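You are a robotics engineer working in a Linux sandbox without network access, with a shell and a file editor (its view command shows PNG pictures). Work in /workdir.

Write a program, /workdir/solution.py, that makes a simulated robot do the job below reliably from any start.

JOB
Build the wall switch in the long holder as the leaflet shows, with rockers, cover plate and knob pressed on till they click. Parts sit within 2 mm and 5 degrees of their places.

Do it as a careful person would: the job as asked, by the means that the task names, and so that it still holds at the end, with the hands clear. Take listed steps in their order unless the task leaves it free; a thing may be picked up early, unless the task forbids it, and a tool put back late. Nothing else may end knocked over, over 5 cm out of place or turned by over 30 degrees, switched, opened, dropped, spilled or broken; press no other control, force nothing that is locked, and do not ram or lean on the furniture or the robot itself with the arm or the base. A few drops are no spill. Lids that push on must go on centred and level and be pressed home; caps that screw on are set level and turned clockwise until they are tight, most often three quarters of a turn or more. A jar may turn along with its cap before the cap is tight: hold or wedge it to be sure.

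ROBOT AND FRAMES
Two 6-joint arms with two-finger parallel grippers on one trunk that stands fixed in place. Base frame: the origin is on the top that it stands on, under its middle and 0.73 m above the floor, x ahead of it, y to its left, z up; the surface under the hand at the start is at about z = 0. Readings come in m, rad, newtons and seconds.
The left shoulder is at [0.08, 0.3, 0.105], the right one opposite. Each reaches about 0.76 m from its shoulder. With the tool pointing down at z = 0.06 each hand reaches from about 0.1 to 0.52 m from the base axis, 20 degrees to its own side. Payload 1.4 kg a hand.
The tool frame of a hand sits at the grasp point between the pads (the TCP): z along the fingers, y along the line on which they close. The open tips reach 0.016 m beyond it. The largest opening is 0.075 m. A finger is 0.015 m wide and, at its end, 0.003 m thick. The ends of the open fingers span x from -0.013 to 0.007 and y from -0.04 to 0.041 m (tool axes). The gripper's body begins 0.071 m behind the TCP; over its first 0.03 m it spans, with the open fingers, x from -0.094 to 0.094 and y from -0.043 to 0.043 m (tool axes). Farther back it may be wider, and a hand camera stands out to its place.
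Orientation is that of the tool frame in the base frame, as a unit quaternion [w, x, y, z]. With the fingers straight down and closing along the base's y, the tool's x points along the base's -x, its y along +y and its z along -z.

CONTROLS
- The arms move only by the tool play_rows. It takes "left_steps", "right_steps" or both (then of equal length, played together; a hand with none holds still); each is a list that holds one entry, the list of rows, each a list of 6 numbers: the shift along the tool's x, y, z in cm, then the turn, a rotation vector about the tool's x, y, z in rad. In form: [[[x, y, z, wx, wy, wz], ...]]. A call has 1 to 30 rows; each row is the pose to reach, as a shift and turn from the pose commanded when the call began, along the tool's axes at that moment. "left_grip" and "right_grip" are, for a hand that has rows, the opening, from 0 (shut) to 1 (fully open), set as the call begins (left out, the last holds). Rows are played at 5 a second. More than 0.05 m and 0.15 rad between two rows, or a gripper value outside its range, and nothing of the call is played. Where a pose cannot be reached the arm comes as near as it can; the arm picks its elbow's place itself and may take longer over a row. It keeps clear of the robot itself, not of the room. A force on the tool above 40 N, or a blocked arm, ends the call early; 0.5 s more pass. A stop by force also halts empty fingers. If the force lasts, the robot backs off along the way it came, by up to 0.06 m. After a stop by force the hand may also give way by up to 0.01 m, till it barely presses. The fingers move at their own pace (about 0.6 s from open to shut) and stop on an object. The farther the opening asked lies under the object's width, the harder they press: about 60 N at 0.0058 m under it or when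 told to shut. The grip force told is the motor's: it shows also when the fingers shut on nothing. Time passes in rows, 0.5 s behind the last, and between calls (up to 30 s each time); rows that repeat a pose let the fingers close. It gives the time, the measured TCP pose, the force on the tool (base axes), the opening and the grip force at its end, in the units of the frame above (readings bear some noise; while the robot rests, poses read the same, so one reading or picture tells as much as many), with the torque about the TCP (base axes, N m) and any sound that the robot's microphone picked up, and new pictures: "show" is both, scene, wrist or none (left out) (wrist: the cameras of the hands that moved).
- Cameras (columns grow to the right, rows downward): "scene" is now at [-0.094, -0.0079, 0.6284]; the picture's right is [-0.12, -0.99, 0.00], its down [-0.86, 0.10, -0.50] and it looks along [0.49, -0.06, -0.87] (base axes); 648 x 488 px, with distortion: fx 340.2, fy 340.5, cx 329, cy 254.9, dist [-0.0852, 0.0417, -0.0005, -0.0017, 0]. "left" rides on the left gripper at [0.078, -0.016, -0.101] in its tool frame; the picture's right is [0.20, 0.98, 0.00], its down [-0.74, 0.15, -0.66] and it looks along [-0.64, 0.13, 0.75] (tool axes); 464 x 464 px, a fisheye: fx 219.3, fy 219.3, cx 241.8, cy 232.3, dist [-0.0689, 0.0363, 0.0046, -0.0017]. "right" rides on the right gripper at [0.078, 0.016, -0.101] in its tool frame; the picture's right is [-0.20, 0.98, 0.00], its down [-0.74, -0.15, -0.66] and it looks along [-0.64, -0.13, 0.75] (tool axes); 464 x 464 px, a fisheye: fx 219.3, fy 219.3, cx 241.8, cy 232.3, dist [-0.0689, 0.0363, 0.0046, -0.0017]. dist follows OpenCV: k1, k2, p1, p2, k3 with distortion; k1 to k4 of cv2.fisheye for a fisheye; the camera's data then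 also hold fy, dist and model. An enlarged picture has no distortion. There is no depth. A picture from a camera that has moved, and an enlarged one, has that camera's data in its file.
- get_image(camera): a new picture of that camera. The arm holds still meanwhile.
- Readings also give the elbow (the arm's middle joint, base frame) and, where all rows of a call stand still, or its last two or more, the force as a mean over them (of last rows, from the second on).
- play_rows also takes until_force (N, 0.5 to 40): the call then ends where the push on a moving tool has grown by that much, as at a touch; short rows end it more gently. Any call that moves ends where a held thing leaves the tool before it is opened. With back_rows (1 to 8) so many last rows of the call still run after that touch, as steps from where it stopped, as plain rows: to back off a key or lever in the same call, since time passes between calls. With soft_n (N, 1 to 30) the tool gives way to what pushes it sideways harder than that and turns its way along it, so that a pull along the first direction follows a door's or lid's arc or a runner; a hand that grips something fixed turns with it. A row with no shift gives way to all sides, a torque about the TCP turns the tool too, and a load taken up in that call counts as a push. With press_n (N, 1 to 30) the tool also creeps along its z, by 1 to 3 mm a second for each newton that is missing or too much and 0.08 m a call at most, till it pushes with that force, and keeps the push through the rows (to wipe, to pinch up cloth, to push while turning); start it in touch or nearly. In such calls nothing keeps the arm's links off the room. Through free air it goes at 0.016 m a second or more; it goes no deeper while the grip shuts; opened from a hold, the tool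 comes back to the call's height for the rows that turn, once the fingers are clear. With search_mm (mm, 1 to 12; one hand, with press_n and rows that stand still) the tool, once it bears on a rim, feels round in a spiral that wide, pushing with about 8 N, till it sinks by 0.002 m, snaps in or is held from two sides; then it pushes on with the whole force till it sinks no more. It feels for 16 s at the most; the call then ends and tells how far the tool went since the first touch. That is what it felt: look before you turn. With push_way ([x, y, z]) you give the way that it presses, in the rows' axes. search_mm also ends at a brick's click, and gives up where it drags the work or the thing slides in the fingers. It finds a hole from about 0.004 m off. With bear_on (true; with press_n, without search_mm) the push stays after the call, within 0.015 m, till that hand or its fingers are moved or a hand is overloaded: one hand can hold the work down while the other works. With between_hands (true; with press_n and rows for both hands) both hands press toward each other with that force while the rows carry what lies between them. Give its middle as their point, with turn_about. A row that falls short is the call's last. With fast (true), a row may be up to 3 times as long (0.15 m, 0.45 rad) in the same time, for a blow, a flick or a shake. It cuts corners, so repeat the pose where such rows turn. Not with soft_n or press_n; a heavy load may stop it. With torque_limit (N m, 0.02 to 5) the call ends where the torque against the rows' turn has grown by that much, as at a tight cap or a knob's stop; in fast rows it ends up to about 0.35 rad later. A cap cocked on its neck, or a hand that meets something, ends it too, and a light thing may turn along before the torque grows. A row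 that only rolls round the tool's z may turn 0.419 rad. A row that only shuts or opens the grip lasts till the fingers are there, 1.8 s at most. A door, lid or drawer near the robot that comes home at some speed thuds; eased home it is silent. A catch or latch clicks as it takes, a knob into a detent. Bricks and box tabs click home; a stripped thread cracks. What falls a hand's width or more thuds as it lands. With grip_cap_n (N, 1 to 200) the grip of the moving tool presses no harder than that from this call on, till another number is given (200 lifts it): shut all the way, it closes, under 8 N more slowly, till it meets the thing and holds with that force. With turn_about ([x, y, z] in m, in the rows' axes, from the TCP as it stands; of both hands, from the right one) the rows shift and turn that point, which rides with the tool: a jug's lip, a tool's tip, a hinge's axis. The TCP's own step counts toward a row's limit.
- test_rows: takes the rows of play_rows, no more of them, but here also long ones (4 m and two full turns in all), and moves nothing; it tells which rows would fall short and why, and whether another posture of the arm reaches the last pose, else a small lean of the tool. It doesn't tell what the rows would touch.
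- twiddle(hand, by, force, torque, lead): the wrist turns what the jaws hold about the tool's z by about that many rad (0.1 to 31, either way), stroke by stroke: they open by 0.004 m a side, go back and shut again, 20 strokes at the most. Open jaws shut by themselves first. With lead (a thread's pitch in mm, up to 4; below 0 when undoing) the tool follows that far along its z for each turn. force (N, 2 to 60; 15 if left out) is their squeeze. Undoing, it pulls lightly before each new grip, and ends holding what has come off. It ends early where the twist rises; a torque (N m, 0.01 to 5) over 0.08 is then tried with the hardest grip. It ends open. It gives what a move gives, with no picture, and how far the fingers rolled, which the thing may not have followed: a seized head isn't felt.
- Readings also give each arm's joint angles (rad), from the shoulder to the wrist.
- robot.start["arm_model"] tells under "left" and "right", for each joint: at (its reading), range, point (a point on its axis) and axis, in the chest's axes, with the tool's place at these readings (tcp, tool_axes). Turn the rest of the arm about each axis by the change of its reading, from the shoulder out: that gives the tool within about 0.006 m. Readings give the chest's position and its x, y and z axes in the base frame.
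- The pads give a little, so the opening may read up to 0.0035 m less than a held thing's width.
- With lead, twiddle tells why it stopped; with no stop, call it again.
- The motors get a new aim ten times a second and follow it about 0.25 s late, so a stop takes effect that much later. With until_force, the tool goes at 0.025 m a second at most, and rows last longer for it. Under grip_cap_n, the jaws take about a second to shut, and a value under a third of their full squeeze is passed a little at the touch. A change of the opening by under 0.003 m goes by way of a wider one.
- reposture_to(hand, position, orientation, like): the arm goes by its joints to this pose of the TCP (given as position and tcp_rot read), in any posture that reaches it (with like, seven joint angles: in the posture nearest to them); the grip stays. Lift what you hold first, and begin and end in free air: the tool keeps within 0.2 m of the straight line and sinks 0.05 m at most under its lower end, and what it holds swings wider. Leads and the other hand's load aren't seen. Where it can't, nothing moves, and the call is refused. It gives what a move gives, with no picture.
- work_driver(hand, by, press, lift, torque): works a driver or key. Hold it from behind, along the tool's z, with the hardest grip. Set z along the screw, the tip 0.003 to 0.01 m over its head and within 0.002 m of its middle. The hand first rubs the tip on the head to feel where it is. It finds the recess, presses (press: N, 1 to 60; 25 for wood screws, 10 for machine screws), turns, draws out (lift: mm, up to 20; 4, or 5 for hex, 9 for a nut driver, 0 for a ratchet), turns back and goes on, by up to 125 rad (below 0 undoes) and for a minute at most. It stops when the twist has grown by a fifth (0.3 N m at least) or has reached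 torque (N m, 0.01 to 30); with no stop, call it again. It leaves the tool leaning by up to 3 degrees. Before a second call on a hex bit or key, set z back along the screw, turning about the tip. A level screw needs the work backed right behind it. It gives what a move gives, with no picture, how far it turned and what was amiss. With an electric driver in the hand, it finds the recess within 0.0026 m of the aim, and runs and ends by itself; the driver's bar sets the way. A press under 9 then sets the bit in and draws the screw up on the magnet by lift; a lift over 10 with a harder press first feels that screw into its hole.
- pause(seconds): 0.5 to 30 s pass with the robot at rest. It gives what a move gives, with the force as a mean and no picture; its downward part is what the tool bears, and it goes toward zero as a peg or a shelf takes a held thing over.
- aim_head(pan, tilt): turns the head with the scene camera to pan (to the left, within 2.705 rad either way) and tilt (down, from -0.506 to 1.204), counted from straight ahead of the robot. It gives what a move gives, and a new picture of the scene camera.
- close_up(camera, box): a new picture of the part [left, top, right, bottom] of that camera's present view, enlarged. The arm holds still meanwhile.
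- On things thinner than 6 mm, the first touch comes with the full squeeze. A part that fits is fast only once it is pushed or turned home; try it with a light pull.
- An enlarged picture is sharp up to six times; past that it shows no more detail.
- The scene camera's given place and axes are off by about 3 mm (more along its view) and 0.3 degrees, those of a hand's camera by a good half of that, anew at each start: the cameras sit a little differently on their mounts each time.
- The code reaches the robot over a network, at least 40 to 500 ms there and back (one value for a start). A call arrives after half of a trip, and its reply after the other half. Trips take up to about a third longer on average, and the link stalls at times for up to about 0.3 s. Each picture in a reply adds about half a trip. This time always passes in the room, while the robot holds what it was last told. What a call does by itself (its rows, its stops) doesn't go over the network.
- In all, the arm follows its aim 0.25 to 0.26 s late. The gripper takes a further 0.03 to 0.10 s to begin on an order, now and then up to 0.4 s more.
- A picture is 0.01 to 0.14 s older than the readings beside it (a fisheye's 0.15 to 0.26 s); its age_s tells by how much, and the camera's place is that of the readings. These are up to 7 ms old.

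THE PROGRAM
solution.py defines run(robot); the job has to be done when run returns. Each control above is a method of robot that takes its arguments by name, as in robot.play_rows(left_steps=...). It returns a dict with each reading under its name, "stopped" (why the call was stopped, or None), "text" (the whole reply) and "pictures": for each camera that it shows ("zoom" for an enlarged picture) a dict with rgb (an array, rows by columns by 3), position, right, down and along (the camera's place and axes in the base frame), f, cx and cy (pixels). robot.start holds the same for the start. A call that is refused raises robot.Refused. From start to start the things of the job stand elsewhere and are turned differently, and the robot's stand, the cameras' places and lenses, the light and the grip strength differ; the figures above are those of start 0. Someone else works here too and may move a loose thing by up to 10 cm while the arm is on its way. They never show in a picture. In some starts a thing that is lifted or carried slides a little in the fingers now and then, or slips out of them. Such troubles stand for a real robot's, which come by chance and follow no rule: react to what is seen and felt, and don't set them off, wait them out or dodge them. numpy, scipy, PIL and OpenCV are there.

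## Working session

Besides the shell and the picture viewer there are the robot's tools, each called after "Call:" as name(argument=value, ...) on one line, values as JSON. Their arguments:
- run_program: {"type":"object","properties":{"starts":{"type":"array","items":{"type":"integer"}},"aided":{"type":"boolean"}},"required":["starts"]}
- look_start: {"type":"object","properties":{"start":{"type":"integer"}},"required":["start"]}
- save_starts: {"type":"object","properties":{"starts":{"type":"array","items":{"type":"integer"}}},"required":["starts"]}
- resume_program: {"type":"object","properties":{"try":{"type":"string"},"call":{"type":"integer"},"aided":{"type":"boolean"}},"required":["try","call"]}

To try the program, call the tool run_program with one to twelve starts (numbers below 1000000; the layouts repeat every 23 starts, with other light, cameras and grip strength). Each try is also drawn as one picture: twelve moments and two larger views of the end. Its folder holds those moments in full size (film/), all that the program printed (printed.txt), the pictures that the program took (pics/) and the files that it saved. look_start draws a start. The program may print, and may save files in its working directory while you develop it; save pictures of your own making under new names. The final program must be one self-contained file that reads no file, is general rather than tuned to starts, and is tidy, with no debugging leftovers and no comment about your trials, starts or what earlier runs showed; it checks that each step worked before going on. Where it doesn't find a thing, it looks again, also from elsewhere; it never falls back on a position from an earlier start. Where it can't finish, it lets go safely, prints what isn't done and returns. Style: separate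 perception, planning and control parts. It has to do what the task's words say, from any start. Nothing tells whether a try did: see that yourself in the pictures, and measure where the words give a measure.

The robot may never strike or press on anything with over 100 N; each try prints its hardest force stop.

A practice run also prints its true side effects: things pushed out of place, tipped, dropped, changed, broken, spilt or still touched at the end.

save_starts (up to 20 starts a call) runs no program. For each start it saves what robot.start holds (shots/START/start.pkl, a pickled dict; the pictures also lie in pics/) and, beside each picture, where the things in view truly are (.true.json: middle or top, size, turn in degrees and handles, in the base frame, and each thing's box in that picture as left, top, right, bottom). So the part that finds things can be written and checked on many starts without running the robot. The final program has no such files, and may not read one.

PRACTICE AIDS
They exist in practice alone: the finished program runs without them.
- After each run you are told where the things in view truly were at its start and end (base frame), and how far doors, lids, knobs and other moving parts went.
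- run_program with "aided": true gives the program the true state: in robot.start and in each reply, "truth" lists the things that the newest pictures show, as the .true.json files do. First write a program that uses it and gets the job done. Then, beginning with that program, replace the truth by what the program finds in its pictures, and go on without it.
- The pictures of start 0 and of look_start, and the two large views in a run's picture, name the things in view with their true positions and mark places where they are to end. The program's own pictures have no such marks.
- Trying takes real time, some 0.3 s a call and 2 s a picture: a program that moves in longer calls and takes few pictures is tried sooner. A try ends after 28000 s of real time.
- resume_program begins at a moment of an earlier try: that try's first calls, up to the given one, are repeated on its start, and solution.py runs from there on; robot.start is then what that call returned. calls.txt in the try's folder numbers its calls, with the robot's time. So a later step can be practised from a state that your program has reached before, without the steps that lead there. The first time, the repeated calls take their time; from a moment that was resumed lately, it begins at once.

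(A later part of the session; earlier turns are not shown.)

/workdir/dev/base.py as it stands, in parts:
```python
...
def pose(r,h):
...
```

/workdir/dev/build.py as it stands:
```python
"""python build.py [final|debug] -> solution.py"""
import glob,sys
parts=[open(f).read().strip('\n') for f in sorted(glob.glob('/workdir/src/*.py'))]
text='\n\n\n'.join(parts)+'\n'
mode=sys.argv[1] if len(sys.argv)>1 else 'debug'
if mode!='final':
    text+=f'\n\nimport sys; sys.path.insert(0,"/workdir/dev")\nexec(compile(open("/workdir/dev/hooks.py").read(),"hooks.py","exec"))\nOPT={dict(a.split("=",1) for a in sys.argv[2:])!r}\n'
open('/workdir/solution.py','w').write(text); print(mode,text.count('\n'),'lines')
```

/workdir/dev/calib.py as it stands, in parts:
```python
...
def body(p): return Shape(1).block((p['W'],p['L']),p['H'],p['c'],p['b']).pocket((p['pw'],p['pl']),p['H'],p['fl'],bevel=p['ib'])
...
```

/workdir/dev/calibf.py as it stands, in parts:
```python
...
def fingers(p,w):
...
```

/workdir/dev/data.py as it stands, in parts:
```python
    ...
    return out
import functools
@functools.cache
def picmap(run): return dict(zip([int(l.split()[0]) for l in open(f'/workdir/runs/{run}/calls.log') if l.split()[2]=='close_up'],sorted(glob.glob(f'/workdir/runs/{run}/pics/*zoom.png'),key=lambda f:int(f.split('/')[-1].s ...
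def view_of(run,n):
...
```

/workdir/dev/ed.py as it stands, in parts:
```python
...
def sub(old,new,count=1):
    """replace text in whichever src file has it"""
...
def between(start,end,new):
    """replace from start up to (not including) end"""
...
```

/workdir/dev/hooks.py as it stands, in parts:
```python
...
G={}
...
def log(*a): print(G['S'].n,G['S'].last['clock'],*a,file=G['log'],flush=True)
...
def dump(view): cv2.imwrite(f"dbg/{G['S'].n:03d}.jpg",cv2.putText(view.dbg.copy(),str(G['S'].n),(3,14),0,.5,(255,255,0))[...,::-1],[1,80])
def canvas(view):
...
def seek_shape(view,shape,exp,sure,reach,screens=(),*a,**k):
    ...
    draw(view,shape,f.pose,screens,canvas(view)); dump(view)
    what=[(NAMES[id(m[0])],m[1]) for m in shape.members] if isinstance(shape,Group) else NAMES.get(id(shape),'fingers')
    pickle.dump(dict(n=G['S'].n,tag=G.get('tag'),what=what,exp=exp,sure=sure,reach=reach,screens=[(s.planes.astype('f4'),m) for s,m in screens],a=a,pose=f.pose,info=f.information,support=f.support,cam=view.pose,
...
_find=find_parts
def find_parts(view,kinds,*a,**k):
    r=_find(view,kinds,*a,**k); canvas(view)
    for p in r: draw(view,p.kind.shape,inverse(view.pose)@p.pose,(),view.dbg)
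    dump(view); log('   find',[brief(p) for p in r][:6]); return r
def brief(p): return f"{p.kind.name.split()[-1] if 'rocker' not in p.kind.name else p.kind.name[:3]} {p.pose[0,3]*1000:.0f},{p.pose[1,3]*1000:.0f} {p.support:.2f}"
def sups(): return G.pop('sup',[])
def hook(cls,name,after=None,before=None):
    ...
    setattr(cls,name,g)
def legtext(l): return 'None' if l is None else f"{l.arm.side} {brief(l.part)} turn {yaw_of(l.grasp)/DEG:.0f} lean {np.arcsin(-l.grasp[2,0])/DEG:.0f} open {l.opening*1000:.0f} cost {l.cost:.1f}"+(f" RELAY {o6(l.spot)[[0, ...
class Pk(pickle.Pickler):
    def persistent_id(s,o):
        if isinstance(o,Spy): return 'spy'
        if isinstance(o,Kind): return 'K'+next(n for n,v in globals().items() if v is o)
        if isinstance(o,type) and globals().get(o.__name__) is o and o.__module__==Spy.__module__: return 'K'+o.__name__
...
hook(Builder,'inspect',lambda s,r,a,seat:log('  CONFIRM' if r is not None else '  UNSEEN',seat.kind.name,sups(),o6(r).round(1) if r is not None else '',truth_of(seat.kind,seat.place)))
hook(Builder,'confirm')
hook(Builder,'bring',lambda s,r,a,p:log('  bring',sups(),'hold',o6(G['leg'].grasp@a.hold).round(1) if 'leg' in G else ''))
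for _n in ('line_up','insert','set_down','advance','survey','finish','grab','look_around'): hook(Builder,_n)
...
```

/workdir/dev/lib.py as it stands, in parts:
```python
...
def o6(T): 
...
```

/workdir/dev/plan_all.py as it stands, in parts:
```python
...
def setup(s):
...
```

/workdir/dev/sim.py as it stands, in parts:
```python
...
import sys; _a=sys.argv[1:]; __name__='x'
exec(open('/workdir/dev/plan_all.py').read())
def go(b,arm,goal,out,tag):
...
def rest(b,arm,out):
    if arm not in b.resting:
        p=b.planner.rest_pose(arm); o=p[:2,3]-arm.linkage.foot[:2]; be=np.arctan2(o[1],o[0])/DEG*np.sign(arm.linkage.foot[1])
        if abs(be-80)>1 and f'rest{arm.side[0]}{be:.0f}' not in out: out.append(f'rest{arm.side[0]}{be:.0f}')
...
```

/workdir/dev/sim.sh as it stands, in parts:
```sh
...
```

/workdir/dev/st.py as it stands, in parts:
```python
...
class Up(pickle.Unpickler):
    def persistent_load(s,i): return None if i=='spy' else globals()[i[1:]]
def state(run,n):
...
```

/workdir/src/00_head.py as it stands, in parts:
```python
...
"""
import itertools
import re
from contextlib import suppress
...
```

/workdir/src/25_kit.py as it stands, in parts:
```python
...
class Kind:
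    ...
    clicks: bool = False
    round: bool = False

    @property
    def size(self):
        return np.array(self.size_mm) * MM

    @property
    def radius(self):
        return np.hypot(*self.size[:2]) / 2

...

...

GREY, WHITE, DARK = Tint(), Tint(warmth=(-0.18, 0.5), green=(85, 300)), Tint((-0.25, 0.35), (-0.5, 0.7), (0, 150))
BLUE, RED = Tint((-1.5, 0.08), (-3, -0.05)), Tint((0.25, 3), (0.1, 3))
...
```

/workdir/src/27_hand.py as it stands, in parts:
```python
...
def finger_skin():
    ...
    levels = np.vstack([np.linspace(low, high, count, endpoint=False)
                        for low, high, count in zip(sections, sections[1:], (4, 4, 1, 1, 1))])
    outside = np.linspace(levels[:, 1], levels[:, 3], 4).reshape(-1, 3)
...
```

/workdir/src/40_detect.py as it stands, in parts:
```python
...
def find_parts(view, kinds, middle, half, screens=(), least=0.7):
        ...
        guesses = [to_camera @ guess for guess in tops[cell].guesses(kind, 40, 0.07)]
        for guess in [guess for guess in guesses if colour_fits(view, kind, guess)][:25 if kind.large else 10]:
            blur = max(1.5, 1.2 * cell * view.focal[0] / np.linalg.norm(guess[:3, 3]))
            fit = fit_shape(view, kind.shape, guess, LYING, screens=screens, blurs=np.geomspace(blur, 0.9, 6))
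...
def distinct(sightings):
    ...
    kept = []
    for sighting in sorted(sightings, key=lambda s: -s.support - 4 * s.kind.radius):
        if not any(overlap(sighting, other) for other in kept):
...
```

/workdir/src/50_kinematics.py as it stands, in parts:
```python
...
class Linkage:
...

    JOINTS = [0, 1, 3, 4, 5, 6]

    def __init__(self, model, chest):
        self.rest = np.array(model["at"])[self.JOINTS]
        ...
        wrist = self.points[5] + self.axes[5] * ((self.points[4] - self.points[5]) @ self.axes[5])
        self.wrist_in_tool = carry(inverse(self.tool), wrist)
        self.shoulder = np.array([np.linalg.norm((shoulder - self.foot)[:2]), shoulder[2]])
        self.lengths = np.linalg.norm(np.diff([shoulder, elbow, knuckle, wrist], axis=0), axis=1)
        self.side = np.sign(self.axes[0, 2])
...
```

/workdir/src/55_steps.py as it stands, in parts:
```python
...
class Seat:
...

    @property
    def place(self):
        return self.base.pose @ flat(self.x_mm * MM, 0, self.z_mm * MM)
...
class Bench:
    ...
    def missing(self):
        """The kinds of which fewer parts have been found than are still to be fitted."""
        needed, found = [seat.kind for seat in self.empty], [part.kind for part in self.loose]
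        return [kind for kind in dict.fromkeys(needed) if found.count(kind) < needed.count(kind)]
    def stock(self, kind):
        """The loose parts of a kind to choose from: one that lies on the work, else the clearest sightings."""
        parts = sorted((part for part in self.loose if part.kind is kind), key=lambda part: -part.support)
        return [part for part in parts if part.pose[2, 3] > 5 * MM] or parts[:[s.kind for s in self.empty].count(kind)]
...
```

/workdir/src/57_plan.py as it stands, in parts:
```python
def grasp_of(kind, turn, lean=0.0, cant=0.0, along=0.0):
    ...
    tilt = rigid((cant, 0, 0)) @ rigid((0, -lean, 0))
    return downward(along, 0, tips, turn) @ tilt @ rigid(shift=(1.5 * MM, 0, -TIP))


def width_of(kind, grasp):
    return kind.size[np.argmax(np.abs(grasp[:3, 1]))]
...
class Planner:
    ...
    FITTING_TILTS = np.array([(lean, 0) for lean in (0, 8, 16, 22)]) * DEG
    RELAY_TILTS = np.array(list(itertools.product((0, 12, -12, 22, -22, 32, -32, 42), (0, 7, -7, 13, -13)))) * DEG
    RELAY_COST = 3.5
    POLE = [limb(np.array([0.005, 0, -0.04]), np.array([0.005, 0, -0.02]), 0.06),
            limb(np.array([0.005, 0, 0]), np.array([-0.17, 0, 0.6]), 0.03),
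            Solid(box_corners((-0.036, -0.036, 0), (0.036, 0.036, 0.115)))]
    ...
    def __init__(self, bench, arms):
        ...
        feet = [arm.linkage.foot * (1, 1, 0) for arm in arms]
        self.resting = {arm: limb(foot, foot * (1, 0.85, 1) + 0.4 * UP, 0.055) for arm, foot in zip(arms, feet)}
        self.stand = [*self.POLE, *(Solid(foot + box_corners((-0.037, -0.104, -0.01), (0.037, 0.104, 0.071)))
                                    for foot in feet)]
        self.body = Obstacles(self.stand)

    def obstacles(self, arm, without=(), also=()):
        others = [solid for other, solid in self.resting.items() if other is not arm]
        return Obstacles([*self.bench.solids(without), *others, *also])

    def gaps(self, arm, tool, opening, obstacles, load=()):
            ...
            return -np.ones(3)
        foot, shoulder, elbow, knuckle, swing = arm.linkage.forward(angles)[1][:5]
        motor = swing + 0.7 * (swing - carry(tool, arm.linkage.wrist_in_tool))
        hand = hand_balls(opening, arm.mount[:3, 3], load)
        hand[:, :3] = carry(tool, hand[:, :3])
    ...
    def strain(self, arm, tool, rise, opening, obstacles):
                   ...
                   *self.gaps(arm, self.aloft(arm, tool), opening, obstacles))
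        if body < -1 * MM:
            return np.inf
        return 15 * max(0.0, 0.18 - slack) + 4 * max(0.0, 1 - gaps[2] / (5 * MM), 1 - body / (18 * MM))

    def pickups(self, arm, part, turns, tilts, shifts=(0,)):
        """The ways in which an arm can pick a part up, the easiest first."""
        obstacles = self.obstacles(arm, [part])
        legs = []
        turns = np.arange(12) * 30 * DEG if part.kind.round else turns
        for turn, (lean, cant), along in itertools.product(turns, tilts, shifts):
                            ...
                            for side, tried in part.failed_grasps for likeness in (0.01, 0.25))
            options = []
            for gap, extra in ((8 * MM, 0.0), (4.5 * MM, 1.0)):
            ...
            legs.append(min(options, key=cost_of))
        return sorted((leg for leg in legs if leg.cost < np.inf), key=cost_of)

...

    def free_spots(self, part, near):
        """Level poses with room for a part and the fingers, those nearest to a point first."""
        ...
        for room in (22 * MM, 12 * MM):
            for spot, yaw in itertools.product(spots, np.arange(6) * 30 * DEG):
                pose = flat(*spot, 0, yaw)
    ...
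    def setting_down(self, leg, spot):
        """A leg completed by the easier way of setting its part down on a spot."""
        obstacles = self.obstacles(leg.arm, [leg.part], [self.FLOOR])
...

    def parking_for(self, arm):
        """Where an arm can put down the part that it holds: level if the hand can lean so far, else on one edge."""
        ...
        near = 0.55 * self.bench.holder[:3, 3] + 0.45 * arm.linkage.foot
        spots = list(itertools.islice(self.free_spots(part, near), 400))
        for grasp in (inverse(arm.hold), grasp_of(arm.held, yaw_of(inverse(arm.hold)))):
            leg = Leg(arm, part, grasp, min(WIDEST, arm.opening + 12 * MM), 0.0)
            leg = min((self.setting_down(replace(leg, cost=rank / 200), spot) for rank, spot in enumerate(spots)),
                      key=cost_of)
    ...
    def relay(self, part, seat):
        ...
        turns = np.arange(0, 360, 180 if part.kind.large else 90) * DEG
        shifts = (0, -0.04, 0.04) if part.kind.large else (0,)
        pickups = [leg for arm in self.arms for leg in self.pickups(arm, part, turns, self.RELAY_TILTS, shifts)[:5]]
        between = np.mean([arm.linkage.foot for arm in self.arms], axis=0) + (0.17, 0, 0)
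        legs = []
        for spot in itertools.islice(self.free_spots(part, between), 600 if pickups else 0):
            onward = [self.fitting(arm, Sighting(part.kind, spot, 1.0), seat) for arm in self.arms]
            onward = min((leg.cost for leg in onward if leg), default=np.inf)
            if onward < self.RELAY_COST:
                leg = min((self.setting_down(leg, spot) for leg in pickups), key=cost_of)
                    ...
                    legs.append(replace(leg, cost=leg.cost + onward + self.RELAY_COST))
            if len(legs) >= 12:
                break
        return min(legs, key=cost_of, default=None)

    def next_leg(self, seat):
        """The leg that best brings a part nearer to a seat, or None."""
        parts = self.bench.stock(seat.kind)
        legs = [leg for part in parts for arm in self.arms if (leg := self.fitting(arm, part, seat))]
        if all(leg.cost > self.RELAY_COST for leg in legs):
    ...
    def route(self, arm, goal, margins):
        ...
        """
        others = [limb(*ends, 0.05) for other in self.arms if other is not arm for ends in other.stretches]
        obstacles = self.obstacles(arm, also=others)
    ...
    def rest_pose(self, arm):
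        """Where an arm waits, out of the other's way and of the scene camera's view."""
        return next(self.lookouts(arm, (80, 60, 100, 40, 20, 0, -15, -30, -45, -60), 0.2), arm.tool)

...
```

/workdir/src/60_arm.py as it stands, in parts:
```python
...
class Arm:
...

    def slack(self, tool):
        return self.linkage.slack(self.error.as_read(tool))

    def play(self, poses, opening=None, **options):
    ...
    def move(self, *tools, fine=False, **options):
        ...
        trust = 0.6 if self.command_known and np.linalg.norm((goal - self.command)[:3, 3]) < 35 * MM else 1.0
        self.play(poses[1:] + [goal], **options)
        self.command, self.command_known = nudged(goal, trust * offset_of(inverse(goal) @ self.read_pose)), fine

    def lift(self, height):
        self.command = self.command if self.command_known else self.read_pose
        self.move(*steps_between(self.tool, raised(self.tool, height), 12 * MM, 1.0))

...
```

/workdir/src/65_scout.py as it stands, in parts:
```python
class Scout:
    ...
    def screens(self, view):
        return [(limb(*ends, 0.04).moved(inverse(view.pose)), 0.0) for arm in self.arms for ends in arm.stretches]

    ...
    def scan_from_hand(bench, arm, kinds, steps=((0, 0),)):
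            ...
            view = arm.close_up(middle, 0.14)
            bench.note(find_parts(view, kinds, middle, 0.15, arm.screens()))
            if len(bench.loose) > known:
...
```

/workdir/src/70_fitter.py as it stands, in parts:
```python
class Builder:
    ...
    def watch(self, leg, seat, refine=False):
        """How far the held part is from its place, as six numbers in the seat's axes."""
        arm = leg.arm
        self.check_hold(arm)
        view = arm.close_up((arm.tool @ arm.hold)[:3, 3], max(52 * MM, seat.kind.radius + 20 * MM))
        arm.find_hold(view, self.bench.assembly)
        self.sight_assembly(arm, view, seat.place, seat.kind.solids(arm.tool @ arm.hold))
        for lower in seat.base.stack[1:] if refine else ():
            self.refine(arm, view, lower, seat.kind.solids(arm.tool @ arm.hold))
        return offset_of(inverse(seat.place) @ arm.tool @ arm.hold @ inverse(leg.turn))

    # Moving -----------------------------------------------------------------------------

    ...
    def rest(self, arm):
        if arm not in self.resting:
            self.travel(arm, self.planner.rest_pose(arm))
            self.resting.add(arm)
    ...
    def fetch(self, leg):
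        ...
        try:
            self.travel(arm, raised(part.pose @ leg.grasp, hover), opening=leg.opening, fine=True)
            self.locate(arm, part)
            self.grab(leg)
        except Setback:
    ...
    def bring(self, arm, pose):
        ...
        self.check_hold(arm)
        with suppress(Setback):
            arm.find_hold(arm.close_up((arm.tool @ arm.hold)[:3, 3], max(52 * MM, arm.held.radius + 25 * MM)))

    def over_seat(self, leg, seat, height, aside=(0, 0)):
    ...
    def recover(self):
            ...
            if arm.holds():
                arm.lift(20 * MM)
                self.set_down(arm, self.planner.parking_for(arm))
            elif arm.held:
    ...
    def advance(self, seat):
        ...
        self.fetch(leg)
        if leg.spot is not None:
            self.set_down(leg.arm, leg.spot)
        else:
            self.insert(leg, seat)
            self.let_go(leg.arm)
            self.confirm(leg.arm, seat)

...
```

```bash
cd /workdir && cp -r src snap/s3 && cat > /tmp/e.py <<'E'
import sys; sys.path.insert(0,'/workdir/dev')
from ed import *
# --- arm model, rest poses
sub("zip(sections, sections[1:], (4, 4, 1, 1, 1))","zip(sections, sections[1:], (4, 4, 5, 3, 1))")
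sub('''        self.wrist_in_tool = carry(inverse(self.tool), wrist)
''','''        self.wrist_in_tool = carry(inverse(self.tool), wrist)
        self.points[4] = wrist + self.MOTOR_OFFSET * unit(self.points[4] - wrist)
''')
sub('''    JOINTS = [0, 1, 3, 4, 5, 6]
''','''    JOINTS = [0, 1, 3, 4, 5, 6]
    MOTOR_OFFSET = 0.068    # the middle of the swing joint's motor stands out so far from the wrist
''')
sub('''        foot, shoulder, elbow, knuckle, swing = arm.linkage.forward(angles)[1][:5]
        motor = swing + 0.7 * (swing - carry(tool, arm.linkage.wrist_in_tool))
''','''        foot, shoulder, elbow, knuckle, motor = arm.linkage.forward(angles)[1][:5]
''')
between('''    @property
    def stretches(self):''','''    @property
    def load(self):''','')
sub('''    def slack(self, tool):
        return self.linkage.slack(self.error.as_read(tool))
''','''    def limbs(self, angles, radius):
        """Solids round the arm's straight pieces, from the foot to the fingers."""
        tool, joints, _ = self.linkage.forward(angles)
        chain = [*joints[:5], *carry(tool, [(-0.044, 0, -0.06), self.mount[:3, 3], (0, 0, -0.03)])]
        return [limb(start, end, radius) for start, end in zip(chain, chain[1:])]

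    def slack(self, tool):
        return self.linkage.slack(self.error.as_read(tool))
''')
sub("[(limb(*ends, 0.04).moved(inverse(view.pose)), 0.0) for arm in self.arms for ends in arm.stretches]","[(solid.moved(inverse(view.pose)), 0.0) for arm in self.arms for solid in arm.limbs(arm.angles, 0.04)]")
sub("[limb(*ends, 0.05) for other in self.arms if other is not arm for ends in other.stretches]","[solid for other in self.arms if other is not arm for solid in other.limbs(other.angles, 0.05)]")
sub('''        self.resting = {arm: limb(foot, foot * (1, 0.85, 1) + 0.4 * UP, 0.055) for arm, foot in zip(arms, feet)}
''','')
sub('''        self.body = Obstacles(self.stand)
''','''        self.body = Obstacles(self.stand)
        self.rest_poses, self.resting = {}, {}
        for arm in arms:
            self.rest_poses[arm] = self.rest_pose(arm)
            self.resting[arm] = arm.limbs(arm.linkage.angles_for(self.rest_poses[arm]), 0.05)
''')
sub("others = [solid for other, solid in self.resting.items() if other is not arm]","others = [solid for other, solids in self.resting.items() if other is not arm for solid in solids]")
sub("self.travel(arm, self.planner.rest_pose(arm))","self.travel(arm, self.planner.rest_poses[arm])")
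sub('''        return next(self.lookouts(arm, (80, 60, 100, 40, 20, 0, -15, -30, -45, -60), 0.2), arm.tool)''',
'''        wide = self.lookouts(arm, (80, 60, 100, 40, 20), 0.2)
        tucked = self.lookouts(arm, (80, 60, 40, 20, 10, 0, -10, -20, -30, -45), 0.125)
        return next(itertools.chain(wide, tucked), arm.tool)''')
# --- backing off
sub('''        self.play(poses[1:] + [goal], **options)
''','''        try:
            self.play(poses[1:] + [goal], **options)
        except Setback:
            self.back_off(poses)
            raise
''')
sub('''    def lift(self, height):''','''    def back_off(self, way):
        """Goes back a little along the read poses of a way on which the arm was stopped."""
        here = self.read_pose
        distances = [np.linalg.norm(offset_of(inverse(here) @ pose) * (1, 1, 1, 0.1, 0.1, 0.1)) for pose in way]
        passed = [way[k] for k in range(np.argmin(distances)) if k == 0 or distances[k] > 30 * MM]
        if passed:
            with suppress(Setback):
                self.play(steps_between(here, passed[-1], 10 * MM, 0.1))

    def lift(self, height):''')
sub('''                arm.lift(20 * MM)
                self.set_down(arm''','''                with suppress(Setback):
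                    arm.lift(20 * MM)
                self.set_down(arm''')
# --- look before coming down
sub('''            self.travel(arm, raised(part.pose @ leg.grasp, hover), opening=leg.opening, fine=True)
            self.locate(arm, part)
''','''            self.travel(arm, self.planner.aloft(arm, part.pose @ leg.grasp), opening=leg.opening, fine=True)
            self.locate(arm, part)
            arm.move(*steps_between(arm.tool, raised(part.pose @ leg.grasp, hover), 12 * MM, 1.0), fine=True)
            self.locate(arm, part)
''')
sub("        if body < -1 * MM:\n","        if body < 1 * MM:\n")
# --- tipped parts
sub('''    round: bool = False
''','''    round: bool = False
    righted: object = None          # of a part that lies tipped: its kind after a quarter turn back about y
    righted_axes: object = None     # the pose of that kind's axes in this one's

    @property
    def upright(self):
        return self.righted.upright if self.righted else self
''')
sub('''GREY, WHITE, DARK = Tint()''','''def tipped(kind, yaw=0.0):
    """The kind that a part is when it is turned by a yaw and then falls over by a quarter turn about y."""
    turn = rigid((0, np.pi / 2, 0)) @ flat(yaw=yaw)
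    corners = carry(turn, kind.corners)
    middle = carry(turn, kind.shape.solids[0].corners.mean(axis=0))
    axes = flat(*-middle[:2], -corners[:, 2].min()) @ turn
    x, y, z = np.ptp(corners, axis=0) / MM
    return Kind(f"tipped {kind.upright.name}", Group([(kind.shape, axes, 1.0)]), (x, y, z), z / 2 + 3 if kind.round else z,
                (0, 0.3 * x, 0, 0.3 * y), kind.tint, max(2.5, z / 2 - 5),
                round=kind.upright.round and not kind.round, righted=kind, righted_axes=axes)


@functools.cache
def stances(kind):
    """The ways in which a part may come to lie: upright, on its side, upside down, on its end."""
    side = tipped(kind)
    return [kind] if kind.large else [kind, side, tipped(side)] + ([] if kind.round else [tipped(kind, np.pi / 2)])


GREY, WHITE, DARK = Tint()''')
sub("import itertools\n","import functools\nimport itertools\n")
sub('''        for guess in [guess for guess in guesses if colour_fits(view, kind, guess)][:25 if kind.large else 10]:
''','''        guesses = [guess for guess in guesses if colour_fits(view, kind, guess)][:25 if kind.large else 10]
        for guess in guesses + [guess @ flat(yaw=np.pi) for guess in guesses if kind.righted]:
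''')
sub("-s.support - 4 * s.kind.radius","-s.support - 4 * s.kind.upright.radius")
sub("[part.kind for part in self.loose]","[part.kind.upright for part in self.loose]")
sub("(part for part in self.loose if part.kind is kind)","(part for part in self.loose if part.kind.upright is kind)")
sub("bench.note(find_parts(view, kinds, middle, 0.15, arm.screens()))","bench.note(find_parts(view, [way for kind in kinds for way in stances(kind)], middle, 0.15, arm.screens()))")
between('''    def pickups(self, arm, part''','''            options = []''','''    def pickups(self, arm, part, grasps):
        """The legs that begin with those of these (grasp, cost) that an arm can take, the easiest first."""
        obstacles = self.obstacles(arm, [part])
        legs = []
        for grasp, cost in grasps:
            cost += 4 * sum(side == arm.side and np.allclose(grasp, tried, atol=likeness)
                            for side, tried in part.failed_grasps for likeness in (0.01, 0.25))
''')
sub('''def width_of(kind, grasp):''','''def grasps_of(kind, turns, tilts, shifts=(0,)):
    """Grasps with their costs: the upright ones in the middle are the cheapest."""
    turns = np.arange(12) * 30 * DEG if kind.round else turns
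    return [(grasp_of(kind, turn, lean, cant, along),
             abs(lean) / (20 * DEG) + (lean / (18 * DEG)) ** 2 + abs(cant) / (5 * DEG) + abs(along) / (20 * MM))
            for turn, (lean, cant), along in itertools.product(turns, tilts, shifts)]


def lean_of(grasp):
    return np.arctan2(-grasp[2, 0], -grasp[2, 2])


def width_of(kind, grasp):''')
sub('''        legs = []
        for leg, heading in itertools.product(self.pickups(arm, part, (0, np.pi), self.FITTING_TILTS), (0, np.pi)):''','''        legs, grasps = [], grasps_of(part.kind, (0, np.pi), self.FITTING_TILTS)
        for leg, heading in itertools.product(self.pickups(arm, part, grasps), (0, np.pi)):''')
sub('''    def free_spots(self''','''    def righting(self, arm, part):
        """The easiest leg that takes a tipped part with the hand leaning so that it can turn it back, or None."""
        grasps = []
        for turn, lean in itertools.product((0, np.pi), np.linspace(*self.LEANS, 9)):
            grasp = grasp_of(part.kind, turn, lean)
            needed = lean_of(inverse(part.kind.righted_axes) @ grasp)
            short = abs(needed - np.clip(needed, *self.LEANS))
            grasps += [(grasp, short / (12 * DEG))] if short < 30 * DEG else []
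        return next(iter(self.pickups(arm, part, grasps)), None)

    def onward(self, part, seat):
        """For each arm that has one, the leg that fits an upright part or turns a tipped one."""
        legs = [self.righting(arm, part) if part.kind.righted else self.fitting(arm, part, seat) for arm in self.arms]
        return [leg for leg in legs if leg]

    def free_spots(self''')
sub('''    RELAY_COST = 3.5
''','''    RELAY_COST = 3.5
    LEANS = (-35 * DEG, 45 * DEG)    # beyond these the fingers' backs or the camera would meet the bench
''')
between('''        for grasp in (inverse(arm.hold), grasp_of(''','''            leg = Leg(arm, part, grasp, min(WIDEST''','''        lean, tips = lean_of(inverse(arm.hold)), flat(z=TIP)
        for share in (1, 0.85, 0.5, 0):
            short = lean - share * np.clip(lean, *self.LEANS)
            grasp = inverse(arm.hold) @ tips @ rigid((0, short, 0)) @ inverse(tips)
''')
between('''        shifts = (0, -0.04, 0.04) if''','''        between = np.mean''','''        grasps = grasps_of(part.kind, turns, self.RELAY_TILTS, (0, -0.04, 0.04) if part.kind.large else (0,))
        pickups = [leg for arm in self.arms for leg in self.pickups(arm, part, grasps)[:5]]
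''')
between('''            onward = [self.fitting(arm, Sighting''','''            if onward < self.RELAY_COST''','''            onward = min(map(cost_of, self.onward(Sighting(part.kind, spot, 1.0), seat)), default=np.inf)
''')
between('''        legs = [leg for part in parts for arm in self.arms if (leg := self.fitting''','''        return min(legs, key=cost_of, default=None)

    @staticmethod
    def drawn_in''','''        legs = [leg for part in parts for leg in self.onward(part, seat)]
        if all(leg.cost > self.RELAY_COST for leg in legs):
            legs += [leg for part in parts if (leg := self.relay(part, seat))]
''')
sub('''        if leg.spot is not None:
            self.set_down(leg.arm, leg.spot)
        else:
            self.insert(leg, seat)
            self.let_go(leg.arm)
            self.confirm(leg.arm, seat)''','''        arm = leg.arm
        if leg.spot is not None:
            self.set_down(arm, leg.spot)
        elif arm.held.righted:
            arm.held, arm.hold = arm.held.righted, arm.hold @ arm.held.righted_axes
            self.set_down(arm, self.planner.parking_for(arm))
        else:
            self.insert(leg, seat)
            self.let_go(arm)
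            self.confirm(arm, seat)''')
# both turns of a spot are spots of their own, as tipped parts are not symmetric
sub("itertools.product(spots, np.arange(6) * 30 * DEG)","itertools.product(spots, np.arange(12) * 30 * DEG)")
between('''        """A leg completed by the easier way''','''    def parking_for(self''','''        """A leg completed by setting its part down on a spot."""
        obstacles = self.obstacles(leg.arm, [leg.part], [self.FLOOR])
        strain = self.strain(leg.arm, spot @ leg.grasp, 40 * MM, leg.opening, obstacles)
        return replace(leg, spot=spot, cost=leg.cost + strain)

''')
sub("itertools.islice(self.free_spots(part, near), 400)","itertools.islice(self.free_spots(part, near), 800)")
sub("cost=rank / 200","cost=rank / 400")
sub("600 if pickups else 0","1200 if pickups else 0")
sub("if len(legs) >= 12:","if len(legs) >= 18:")
E
python /tmp/e.py && grep -n "def parking_for" -A19 src/57_plan.py && sed -i 's/p=b.planner.rest_pose(arm);/p=b.planner.rest_poses[arm];/' dev/sim.py && bash dev/sim.sh 0 | cut -c1-330
```

```text
164:    def parking_for(self, arm):
165-        """Where an arm can put down the part that it holds: level if the hand can lean so far, else on one edge."""
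166-        part = Sighting(arm.held, arm.tool @ arm.hold, 1.0)
167-        near = 0.55 * self.bench.holder[:3, 3] + 0.45 * arm.linkage.foot
168-        spots = list(itertools.islice(self.free_spots(part, near), 800))
169-        lean, tips = lean_of(inverse(arm.hold)), flat(z=TIP)
170-        for share in (1, 0.85, 0.5, 0):
171-            short = lean - share * np.clip(lean, *self.LEANS)
172-            grasp = inverse(arm.hold) @ tips @ rigid((0, short, 0)) @ inverse(tips)
173-            leg = Leg(arm, part, grasp, min(WIDEST, arm.opening + 12 * MM), 0.0)
174-            leg = min((self.setting_down(replace(leg, cost=rank / 400), spot) for rank, spot in enumerate(spots)),
175-                      key=cost_of)
176-            if leg.cost < np.inf:
177-                place = leg.spot @ grasp @ arm.hold
178-                return raised(place, -carry(place, part.kind.corners)[:, 2].min())
179-        raise Setback(f"there is no room to put the {part.kind.name} down")
180-
181-    def relay(self, part, seat):
182-        """The easiest leg that moves a part to a spot from which it can be fitted, or None."""
183-        turns = np.arange(0, 360, 180 if part.kind.large else 90) * DEG

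0 7s restl60 | r h body@148,-259 t180 ln-0 o56 c7.6 RELAY[220 0 0] | r rocker@211,-345 t180 ln-0 o56 c2.7
1 12s l frame@176,229 t180 ln-0 o70 c5.5 RELAY[140 -60 -60] | bring l m15 n12 room[4 12 49] 0s | r rocker@198,-199 t-90 ln-0 o39 c3.5 RELAY[220 0 0]
2 14s restl20 | r module@544,-181 t180 ln-0 o56 c4.9 RELAY[260 20 0] | r slider@169,-280 t180 ln-0 o44 c7.2 RELAY[260 20 30] | fetch r m15 n26 room[3 30 35] 0s | bring r m15 n13 room[3 30 36] 0s | r rocker@614,-282 t90 ln32 o39 c8.3 RELAY[280 20 60]
3 3s restl60
4 7s r h body@36,-170 t-90 ln-0 o31 c10.8 RELAY[220 0 0]
5 12s r module@432,-145 t180 ln22 o56 c3.1 | l slider@153,270 t-90 ln-22 o29 c6.6 RELAY[220 0 90] | fetch l m15 n14 room[0 26 41] 0s | bring l m15 n20 room[0 26 33] 0s | r rocker@369,-195 t180 ln-0 o56 c3.5 RELAY[220 0 0]
6 4s l frame@214,241 t0 ln-0 o70 c2.8
7 18s restl60 | r r knob@85,7 t-30 ln8 o37 c4.8
8 3s restl20
9 4s l slider@393,-82 t180 ln22 o44 c2.6 | r slider@432,-246 t180 ln22 o44 c2.6
10 6s restl20 | r module@72,-441 t3 ln-12 o56 c8.4 RELAY[220 0 0] | l plate@231,187 t180 ln16 o75 c2.8
11 3s restl20 | r h body@97,-71 t-0 ln22 o56 c3.4
12 46s restl0 | r frame@9,-191 t0 ln-12 o70 c7.2 RELAY[240 -360 180] | fetch r m5 n18 room[19 6 72] 10s | bring r m5 n26 room[19 6 53] 8s | r h body@605,-208 t85 ln21 o31 c11.5 RELAY[300 -40 120] | r module@144,-254 t90 ln-22 o38 c7.8 RELAY[300 -60 60] | fetch r m15 n18 room[-2 22 48] 0s | bring r m15 n10 room[-2 22 38] 0s | fet
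13 4s r rocker@319,-270 t180 ln22 o56 c2.6
14 4s restl60
15 9s l frame@187,405 t180 ln-12 o70 c4.5 RELAY[140 40 -60] | r module@452,-105 t180 ln22 o56 c3.3
16 28s r h body@380,-181 t90 ln-0 o38 c3.5 RELAY[220 0 60] | l h body@98,-34 t90 ln-12 o38 c5.2 RELAY[220 0 90] | l h body@142,220 t-90 ln-0 o38 c6.9 RELAY[220 0 120] | l rocker@270,-186 t-0 ln22 o56 c3.1
17 4s l h body@302,-154 t180 ln22 o56 c2.6 | r h body@432,-152 t180 ln22 o56 c2.6 | r slider@409,-207 t180 ln22 o44 c2.6
18 7s restl60 | r slider@113,-36 t90 ln-0 o29 c3.5 RELAY[220 0 60]
19 16s r h body@567,-103 t3 ln22 o56 c8.1 RELAY[220 0 150] | r module@111,39 t-90 ln-0 o38 c3.8 RELAY[220 0 0] | l slider@104,-13 t-0 ln8 o44 c2.6 | r slider@327,-177 t180 ln-0 o44 c3.5 RELAY[220 0 0]
20 8s r rocker@149,-211 t179 ln-12 o56 c5.9 RELAY[240 -40 90]
21 7s restl20 | NONE contact slider[] | r rocker@160,-217 t-90 ln-0 o39 c3.9 RELAY[220 0 0]
22 10s restr-10 | r h body@527,-75 t-93 ln12 o38 c8.7 RELAY[240 -20 -30] | fetch r m15 n9 room[81 109 1] 0s | bring r m15 n12 room[111 99 1] 0s | r rocker@292,-201 t-90 ln-0 o39 c3.5 RELAY[240 0 0]
```

```bash
cd /workdir && sed -i 's/^    for arm in b.arms: put(b,arm,Planner.drawn_in.*/&\n    b.planner=Planner(b.bench,b.arms)/' dev/sim.py && python - <<'E'
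__name__='x'
exec(open('/workdir/dev/plan_all.py').read())
b=setup(4); P=b.planner
part=min(b.bench.loose,key=lambda p:abs(p.pose[0,3]-0.036)); print(o6(part.pose))
leg=P.relay(part,b.bench.seats[4]) if b.bench.seats[1].__setattr__('pose',b.bench.seats[1].place) is None else 0
print(legtext(leg)); arm=leg.arm
for h in (0,.01,.02,.04,.06):
    t=raised(part.pose@leg.grasp,h); hb=hand_balls(leg.opening,arm.mount[:3,3]); loc=hb[:,:3].copy(); hb[:,:3]=carry(t,hb[:,:3])
    g=np.array([P.body.clearance(x[None]) for x in hb]); k=g.argmin()
    print(t[:3,3]*1000,t[:3,2],P.gaps(arm,t,leg.opening,P.obstacles(arm,[part]))*1000,loc[k]*1000,hb[k,:3]*1000)
E
```

```text
[  36. -170.    0.    0.    0.  -76.]
r h body@36,-170 t-90 ln-0 o31 c10.8 RELAY[220.   0.   0.]
[  33.67 -166.87   26.59] [ 0.05 -0.22 -0.97] [37.07  1.34 62.44] [  7.3 -35.9 -35.8] [  33.1  -194.76   69.55]
[  33.67 -166.87   36.59] [ 0.05 -0.22 -0.97] [37.32  3.17 68.01] [  7.3 -32.3 -28.6] [  32.65 -192.93   71.72]
[  33.67 -166.87   46.59] [ 0.05 -0.22 -0.97] [38.75  4.73 70.65] [  7.3  -28.37 -18.75] [  32.26 -191.37   71.24]
[  33.67 -166.87   66.59] [ 0.05 -0.22 -0.97] [42.49  6.66 81.92] [  7.3 -22.    0. ] [  31.78 -189.44   71.54]
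[  33.67 -166.87   86.59] [ 0.05 -0.22 -0.97] [46.94  6.86 94.37] [  7.3 -18.1  16. ] [  31.73 -189.24   75.07]
```

```bash
cd /workdir && cat > /tmp/e.py <<'E'
import sys; sys.path.insert(0,'/workdir/dev')
from ed import *
sub("return downward(along, 0, tips, turn) @ tilt","return flat(yaw=turn) @ downward(along, 0, tips, 0) @ tilt")
between('''def grasps_of(kind''','''def lean_of(''','''def grasps_of(kind, turns, tilts, shares=(0,)):
    """Grasps, shifted by shares of the part's length, with their costs: upright ones in the middle cost least."""
    grasps = []
    for turn, (lean, cant), share in itertools.product(np.arange(12) * 30 * DEG if kind.round else turns, tilts, shares):
        length = kind.size[:2] @ np.abs([np.cos(turn), np.sin(turn)])
        cost = abs(lean) / (20 * DEG) + (lean / (18 * DEG)) ** 2 + abs(cant) / (5 * DEG) + 7 * abs(share)
        if share == 0 or length > 35 * MM:
            grasps.append((grasp_of(kind, turn, lean, cant, share * length), cost))
    return grasps


''')
sub("(0, -0.04, 0.04) if part.kind.large else (0,))","(0, -0.3, 0.3))")
sub("(0, 7, -7, 13, -13)))) * DEG","(0, 7, -7, 13, -13, 20, -20)))) * DEG")
sub("    RELAY_TILTS = np.array(list(itertools.product((0, 12, -12, 22, -22, 32, -32, 42), (0, 7","    RELAY_TILTS = np.array(list(itertools.product((0, 12, -12, 22, -22, 32, -32, 42),\n                                                  (0, 7")
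sub("        return 15 * max(0.0, 0.18 - slack) + 4 * max(0.0, 1 - gaps[2] / (5 * MM), 1 - body / (18 * MM))",
    "        cramp = max(0.0, 1 - gaps[2] / (5 * MM), 1 - body / (18 * MM), 2 - body / (5 * MM))\n        return 15 * max(0.0, 0.18 - slack) + 4 * cramp")
sub('''        """The legs that begin with those of these (grasp, cost) that an arm can take, the easiest first."""''','''        """The few easiest legs that an arm can begin with one of these (grasp, cost), the easiest first."""''')
sub('''        for grasp, cost in grasps:
            cost += 4''','''        for grasp, cost in sorted(grasps, key=lambda pair: pair[1]):
            if sum(leg.cost <= cost for leg in legs) >= self.CHOICES:
                break
            cost += 4''')
sub("return sorted((leg for leg in legs if leg.cost < np.inf), key=cost_of)","return sorted((leg for leg in legs if leg.cost < np.inf), key=cost_of)[:self.CHOICES]")
sub("self.pickups(arm, part, grasps)[:5]]","self.pickups(arm, part, grasps, 5)]")
sub("def pickups(self, arm, part, grasps):","def pickups(self, arm, part, grasps, count):")
sub("self.CHOICES","count",2)
sub("itertools.product(self.pickups(arm, part, grasps), (0, np.pi))","itertools.product(self.pickups(arm, part, grasps, len(grasps)), (0, np.pi))")
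sub("next(iter(self.pickups(arm, part, grasps)), None)","next(iter(self.pickups(arm, part, grasps, 1)), None)")
E
python /tmp/e.py && python dev/sim.py 0 4 22 & (cd /workdir; sleep 2; python dev/sim.py 0 12); wait
cd /workdir; python - <<'E'
t=open('dev/hooks.py').read()
t=t.replace('''def brief(p): return f"{p.kind.name.split()[-1] if 'rocker' not in p.kind.name else p.kind.name[:3]} {p.pose[0,3]*1000:.0f},{p.pose[1,3]*1000:.0f} {p.support:.2f}"''',
'''def st(k): return ('','/side','/inv','/end')[stances(k.upright).index(k)]
def brief(p): return f"{p.kind.name.split()[-1] if 'rocker' not in p.kind.name else p.kind.upright.name[:3]}{st(p.kind)} {p.pose[0,3]*1000:.0f},{p.pose[1,3]*1000:.0f}{',%.0f'%(yaw_of(p.pose)/DEG) if p.kind.righted else ''}{' z%.0f'%(p.pose[2,3]*1000) if p.pose[2,3]>.002 else ''} {p.support:.2f}"''')
t=t.replace("what=[(NAMES[id(m[0])],m[1])","what=[(NAMES.get(id(m[0])),m[1])")
t=t.replace("if isinstance(o,Kind): return 'K'+next(n for n,v in globals().items() if v is o)","if isinstance(o,Kind): return 'Kstances(%s)[%d]'%(next(n for n,v in globals().items() if v is o.upright),stances(o.upright).index(o))")
t=t.replace("else globals()[i[1:]]","else eval(i[1:])")
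t=t.replace("open {l.opening*1000:.0f} cost","cant {np.arcsin(l.grasp[2,1])/DEG:.0f} open {l.opening*1000:.0f} cost")
t=t.replace("hook(Builder,'confirm')","hook(Builder,'confirm')\nhook(Planner,'parking_for',lambda s,r,a:log('  park',st(a.held),o6(r).round(),'lean %.0f'%(lean_of(r@inverse(a.hold))/DEG)))")
t=t.replace("    r=_find(view,kinds,*a,**k); canvas(view)\n","    t=time.process_time(); r=_find(view,kinds,*a,**k); canvas(view)\n    if any(k.righted for k in kinds): pickle.dump(dict(pose=view.pose,kinds=[k.name for k in kinds if not k.righted],a=a[:2],screens=[(s.planes,m) for s,m in a[2]],truth=G['S'].truth),open(f\"dbg/{G['S'].n:03d}.pkl\",'wb'))\n")
open('dev/hooks.py','w').write(t)
t=open('dev/st.py').read().replace("else globals()[i[1:]]","else eval(i[1:])"); open('dev/st.py','w').write(t)
E
cat > dev/p_tip.py <<'E'
# practice harness: drop each small part tilted, then let the program stand it up again
def _build(b):
    b.survey(); rng=np.random.default_rng(int(abs(b.arms[0].mount[0,3])*1e7))
    for s in b.bench.seats[1:]: s.pose=s.place
    places={id(s):s.place for s in b.bench.seats[1:]}
    for s in b.bench.seats[1:]: s.pose=None
    Seat.place=property(lambda s:places[id(s)])
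    for i in rng.permutation([2,5,6,9,10,13]):
        seat=b.bench.seats[i]; log('== TIP',seat.kind.name)
        try:
            leg=b.planner.next_leg(seat); b.fetch(leg); arm=leg.arm
            spot=b.planner.parking_for(arm); b.bring(arm,spot)
            for k in range(50):
                t=raised(spot@inverse(arm.hold),rng.uniform(.04,.07))@rigid((rng.uniform(-.5,.5),rng.choice([-1,1])*rng.uniform(.5,.9),0))
                if arm.slack(t)>0.05 and b.planner.gaps(arm,t,WIDEST,b.planner.obstacles(arm,also=[b.planner.FLOOR])).min()>0.015: arm.move(t); break
            arm.grip(WIDEST); arm.held=arm.hold=None
            arm.move(raised(spot@leg.grasp,0.08)); b.look_around(arm,seat.kind)
        except Setback as e: log('!! harness',e); continue
        for k in range(5):
            tip=[p for p in b.bench.loose if p.kind.righted and p.kind.upright is seat.kind]
            if not tip: break
            b.bench.stock=lambda kind:tip
            try: b.advance(seat); b.look_around(G['leg'].arm,seat.kind) if 0 else b.scout.scan_from_hand(b.bench,G['leg'].arm,[seat.kind]) if G['leg'].arm.lift(0.04) is None else 0
            except Setback as e:
                log('!! righting',e)
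                for a in b.arms:
                    if a.held:
                        with suppress(Setback): b.let_go(a); b.look_around(a,seat.kind)
            del b.bench.stock
        log('== DONE',[brief(p) for p in b.bench.loose if p.kind.upright is seat.kind])
Builder.build=_build
Builder.search=lambda s,f=Builder.search:None if s.bench.loose else f(s)
def save(b): pass
E
python dev/build.py debug patch=/workdir/dev/p_tip.py
```

```text
4 10s l h body@36,-170 t-90 ln-0 o31 c10.8 RELAY[ 220.    0. -150.]
22 10s r h body@527,-75 t-93 ln12 o38 c8.7 RELAY[240. -20. -30.] | fetch r m15 n9 room[ 81. 109.   1.] 0s | bring r m15 n12 room[111.  99.   1.] 0s | r rocker@292,-201 t-90 ln-0 o39 c3.5 RELAY[240.   0.   0.]
12 49s restl0 | r  frame@9,-191 t0 ln-12 o70 c7.6 RELAY[ 240. -360.  180.] | fetch r m5 n18 room[18.  6. 72.] 10s | bring r m5 n26 room[18.  6. 53.] 9s | r h body@605,-208 t86 ln11 o38 c9.3 RELAY[300. -40. 120.] | r module@144,-254 t90 ln-12 o38 c7.5 RELAY[300. -60.  60.] | fetch l m2 n18 room[15. 26.  3.] 2s | rest l m9 n18 room[15. 73. 10.] 1s
debug 2051 lines
```

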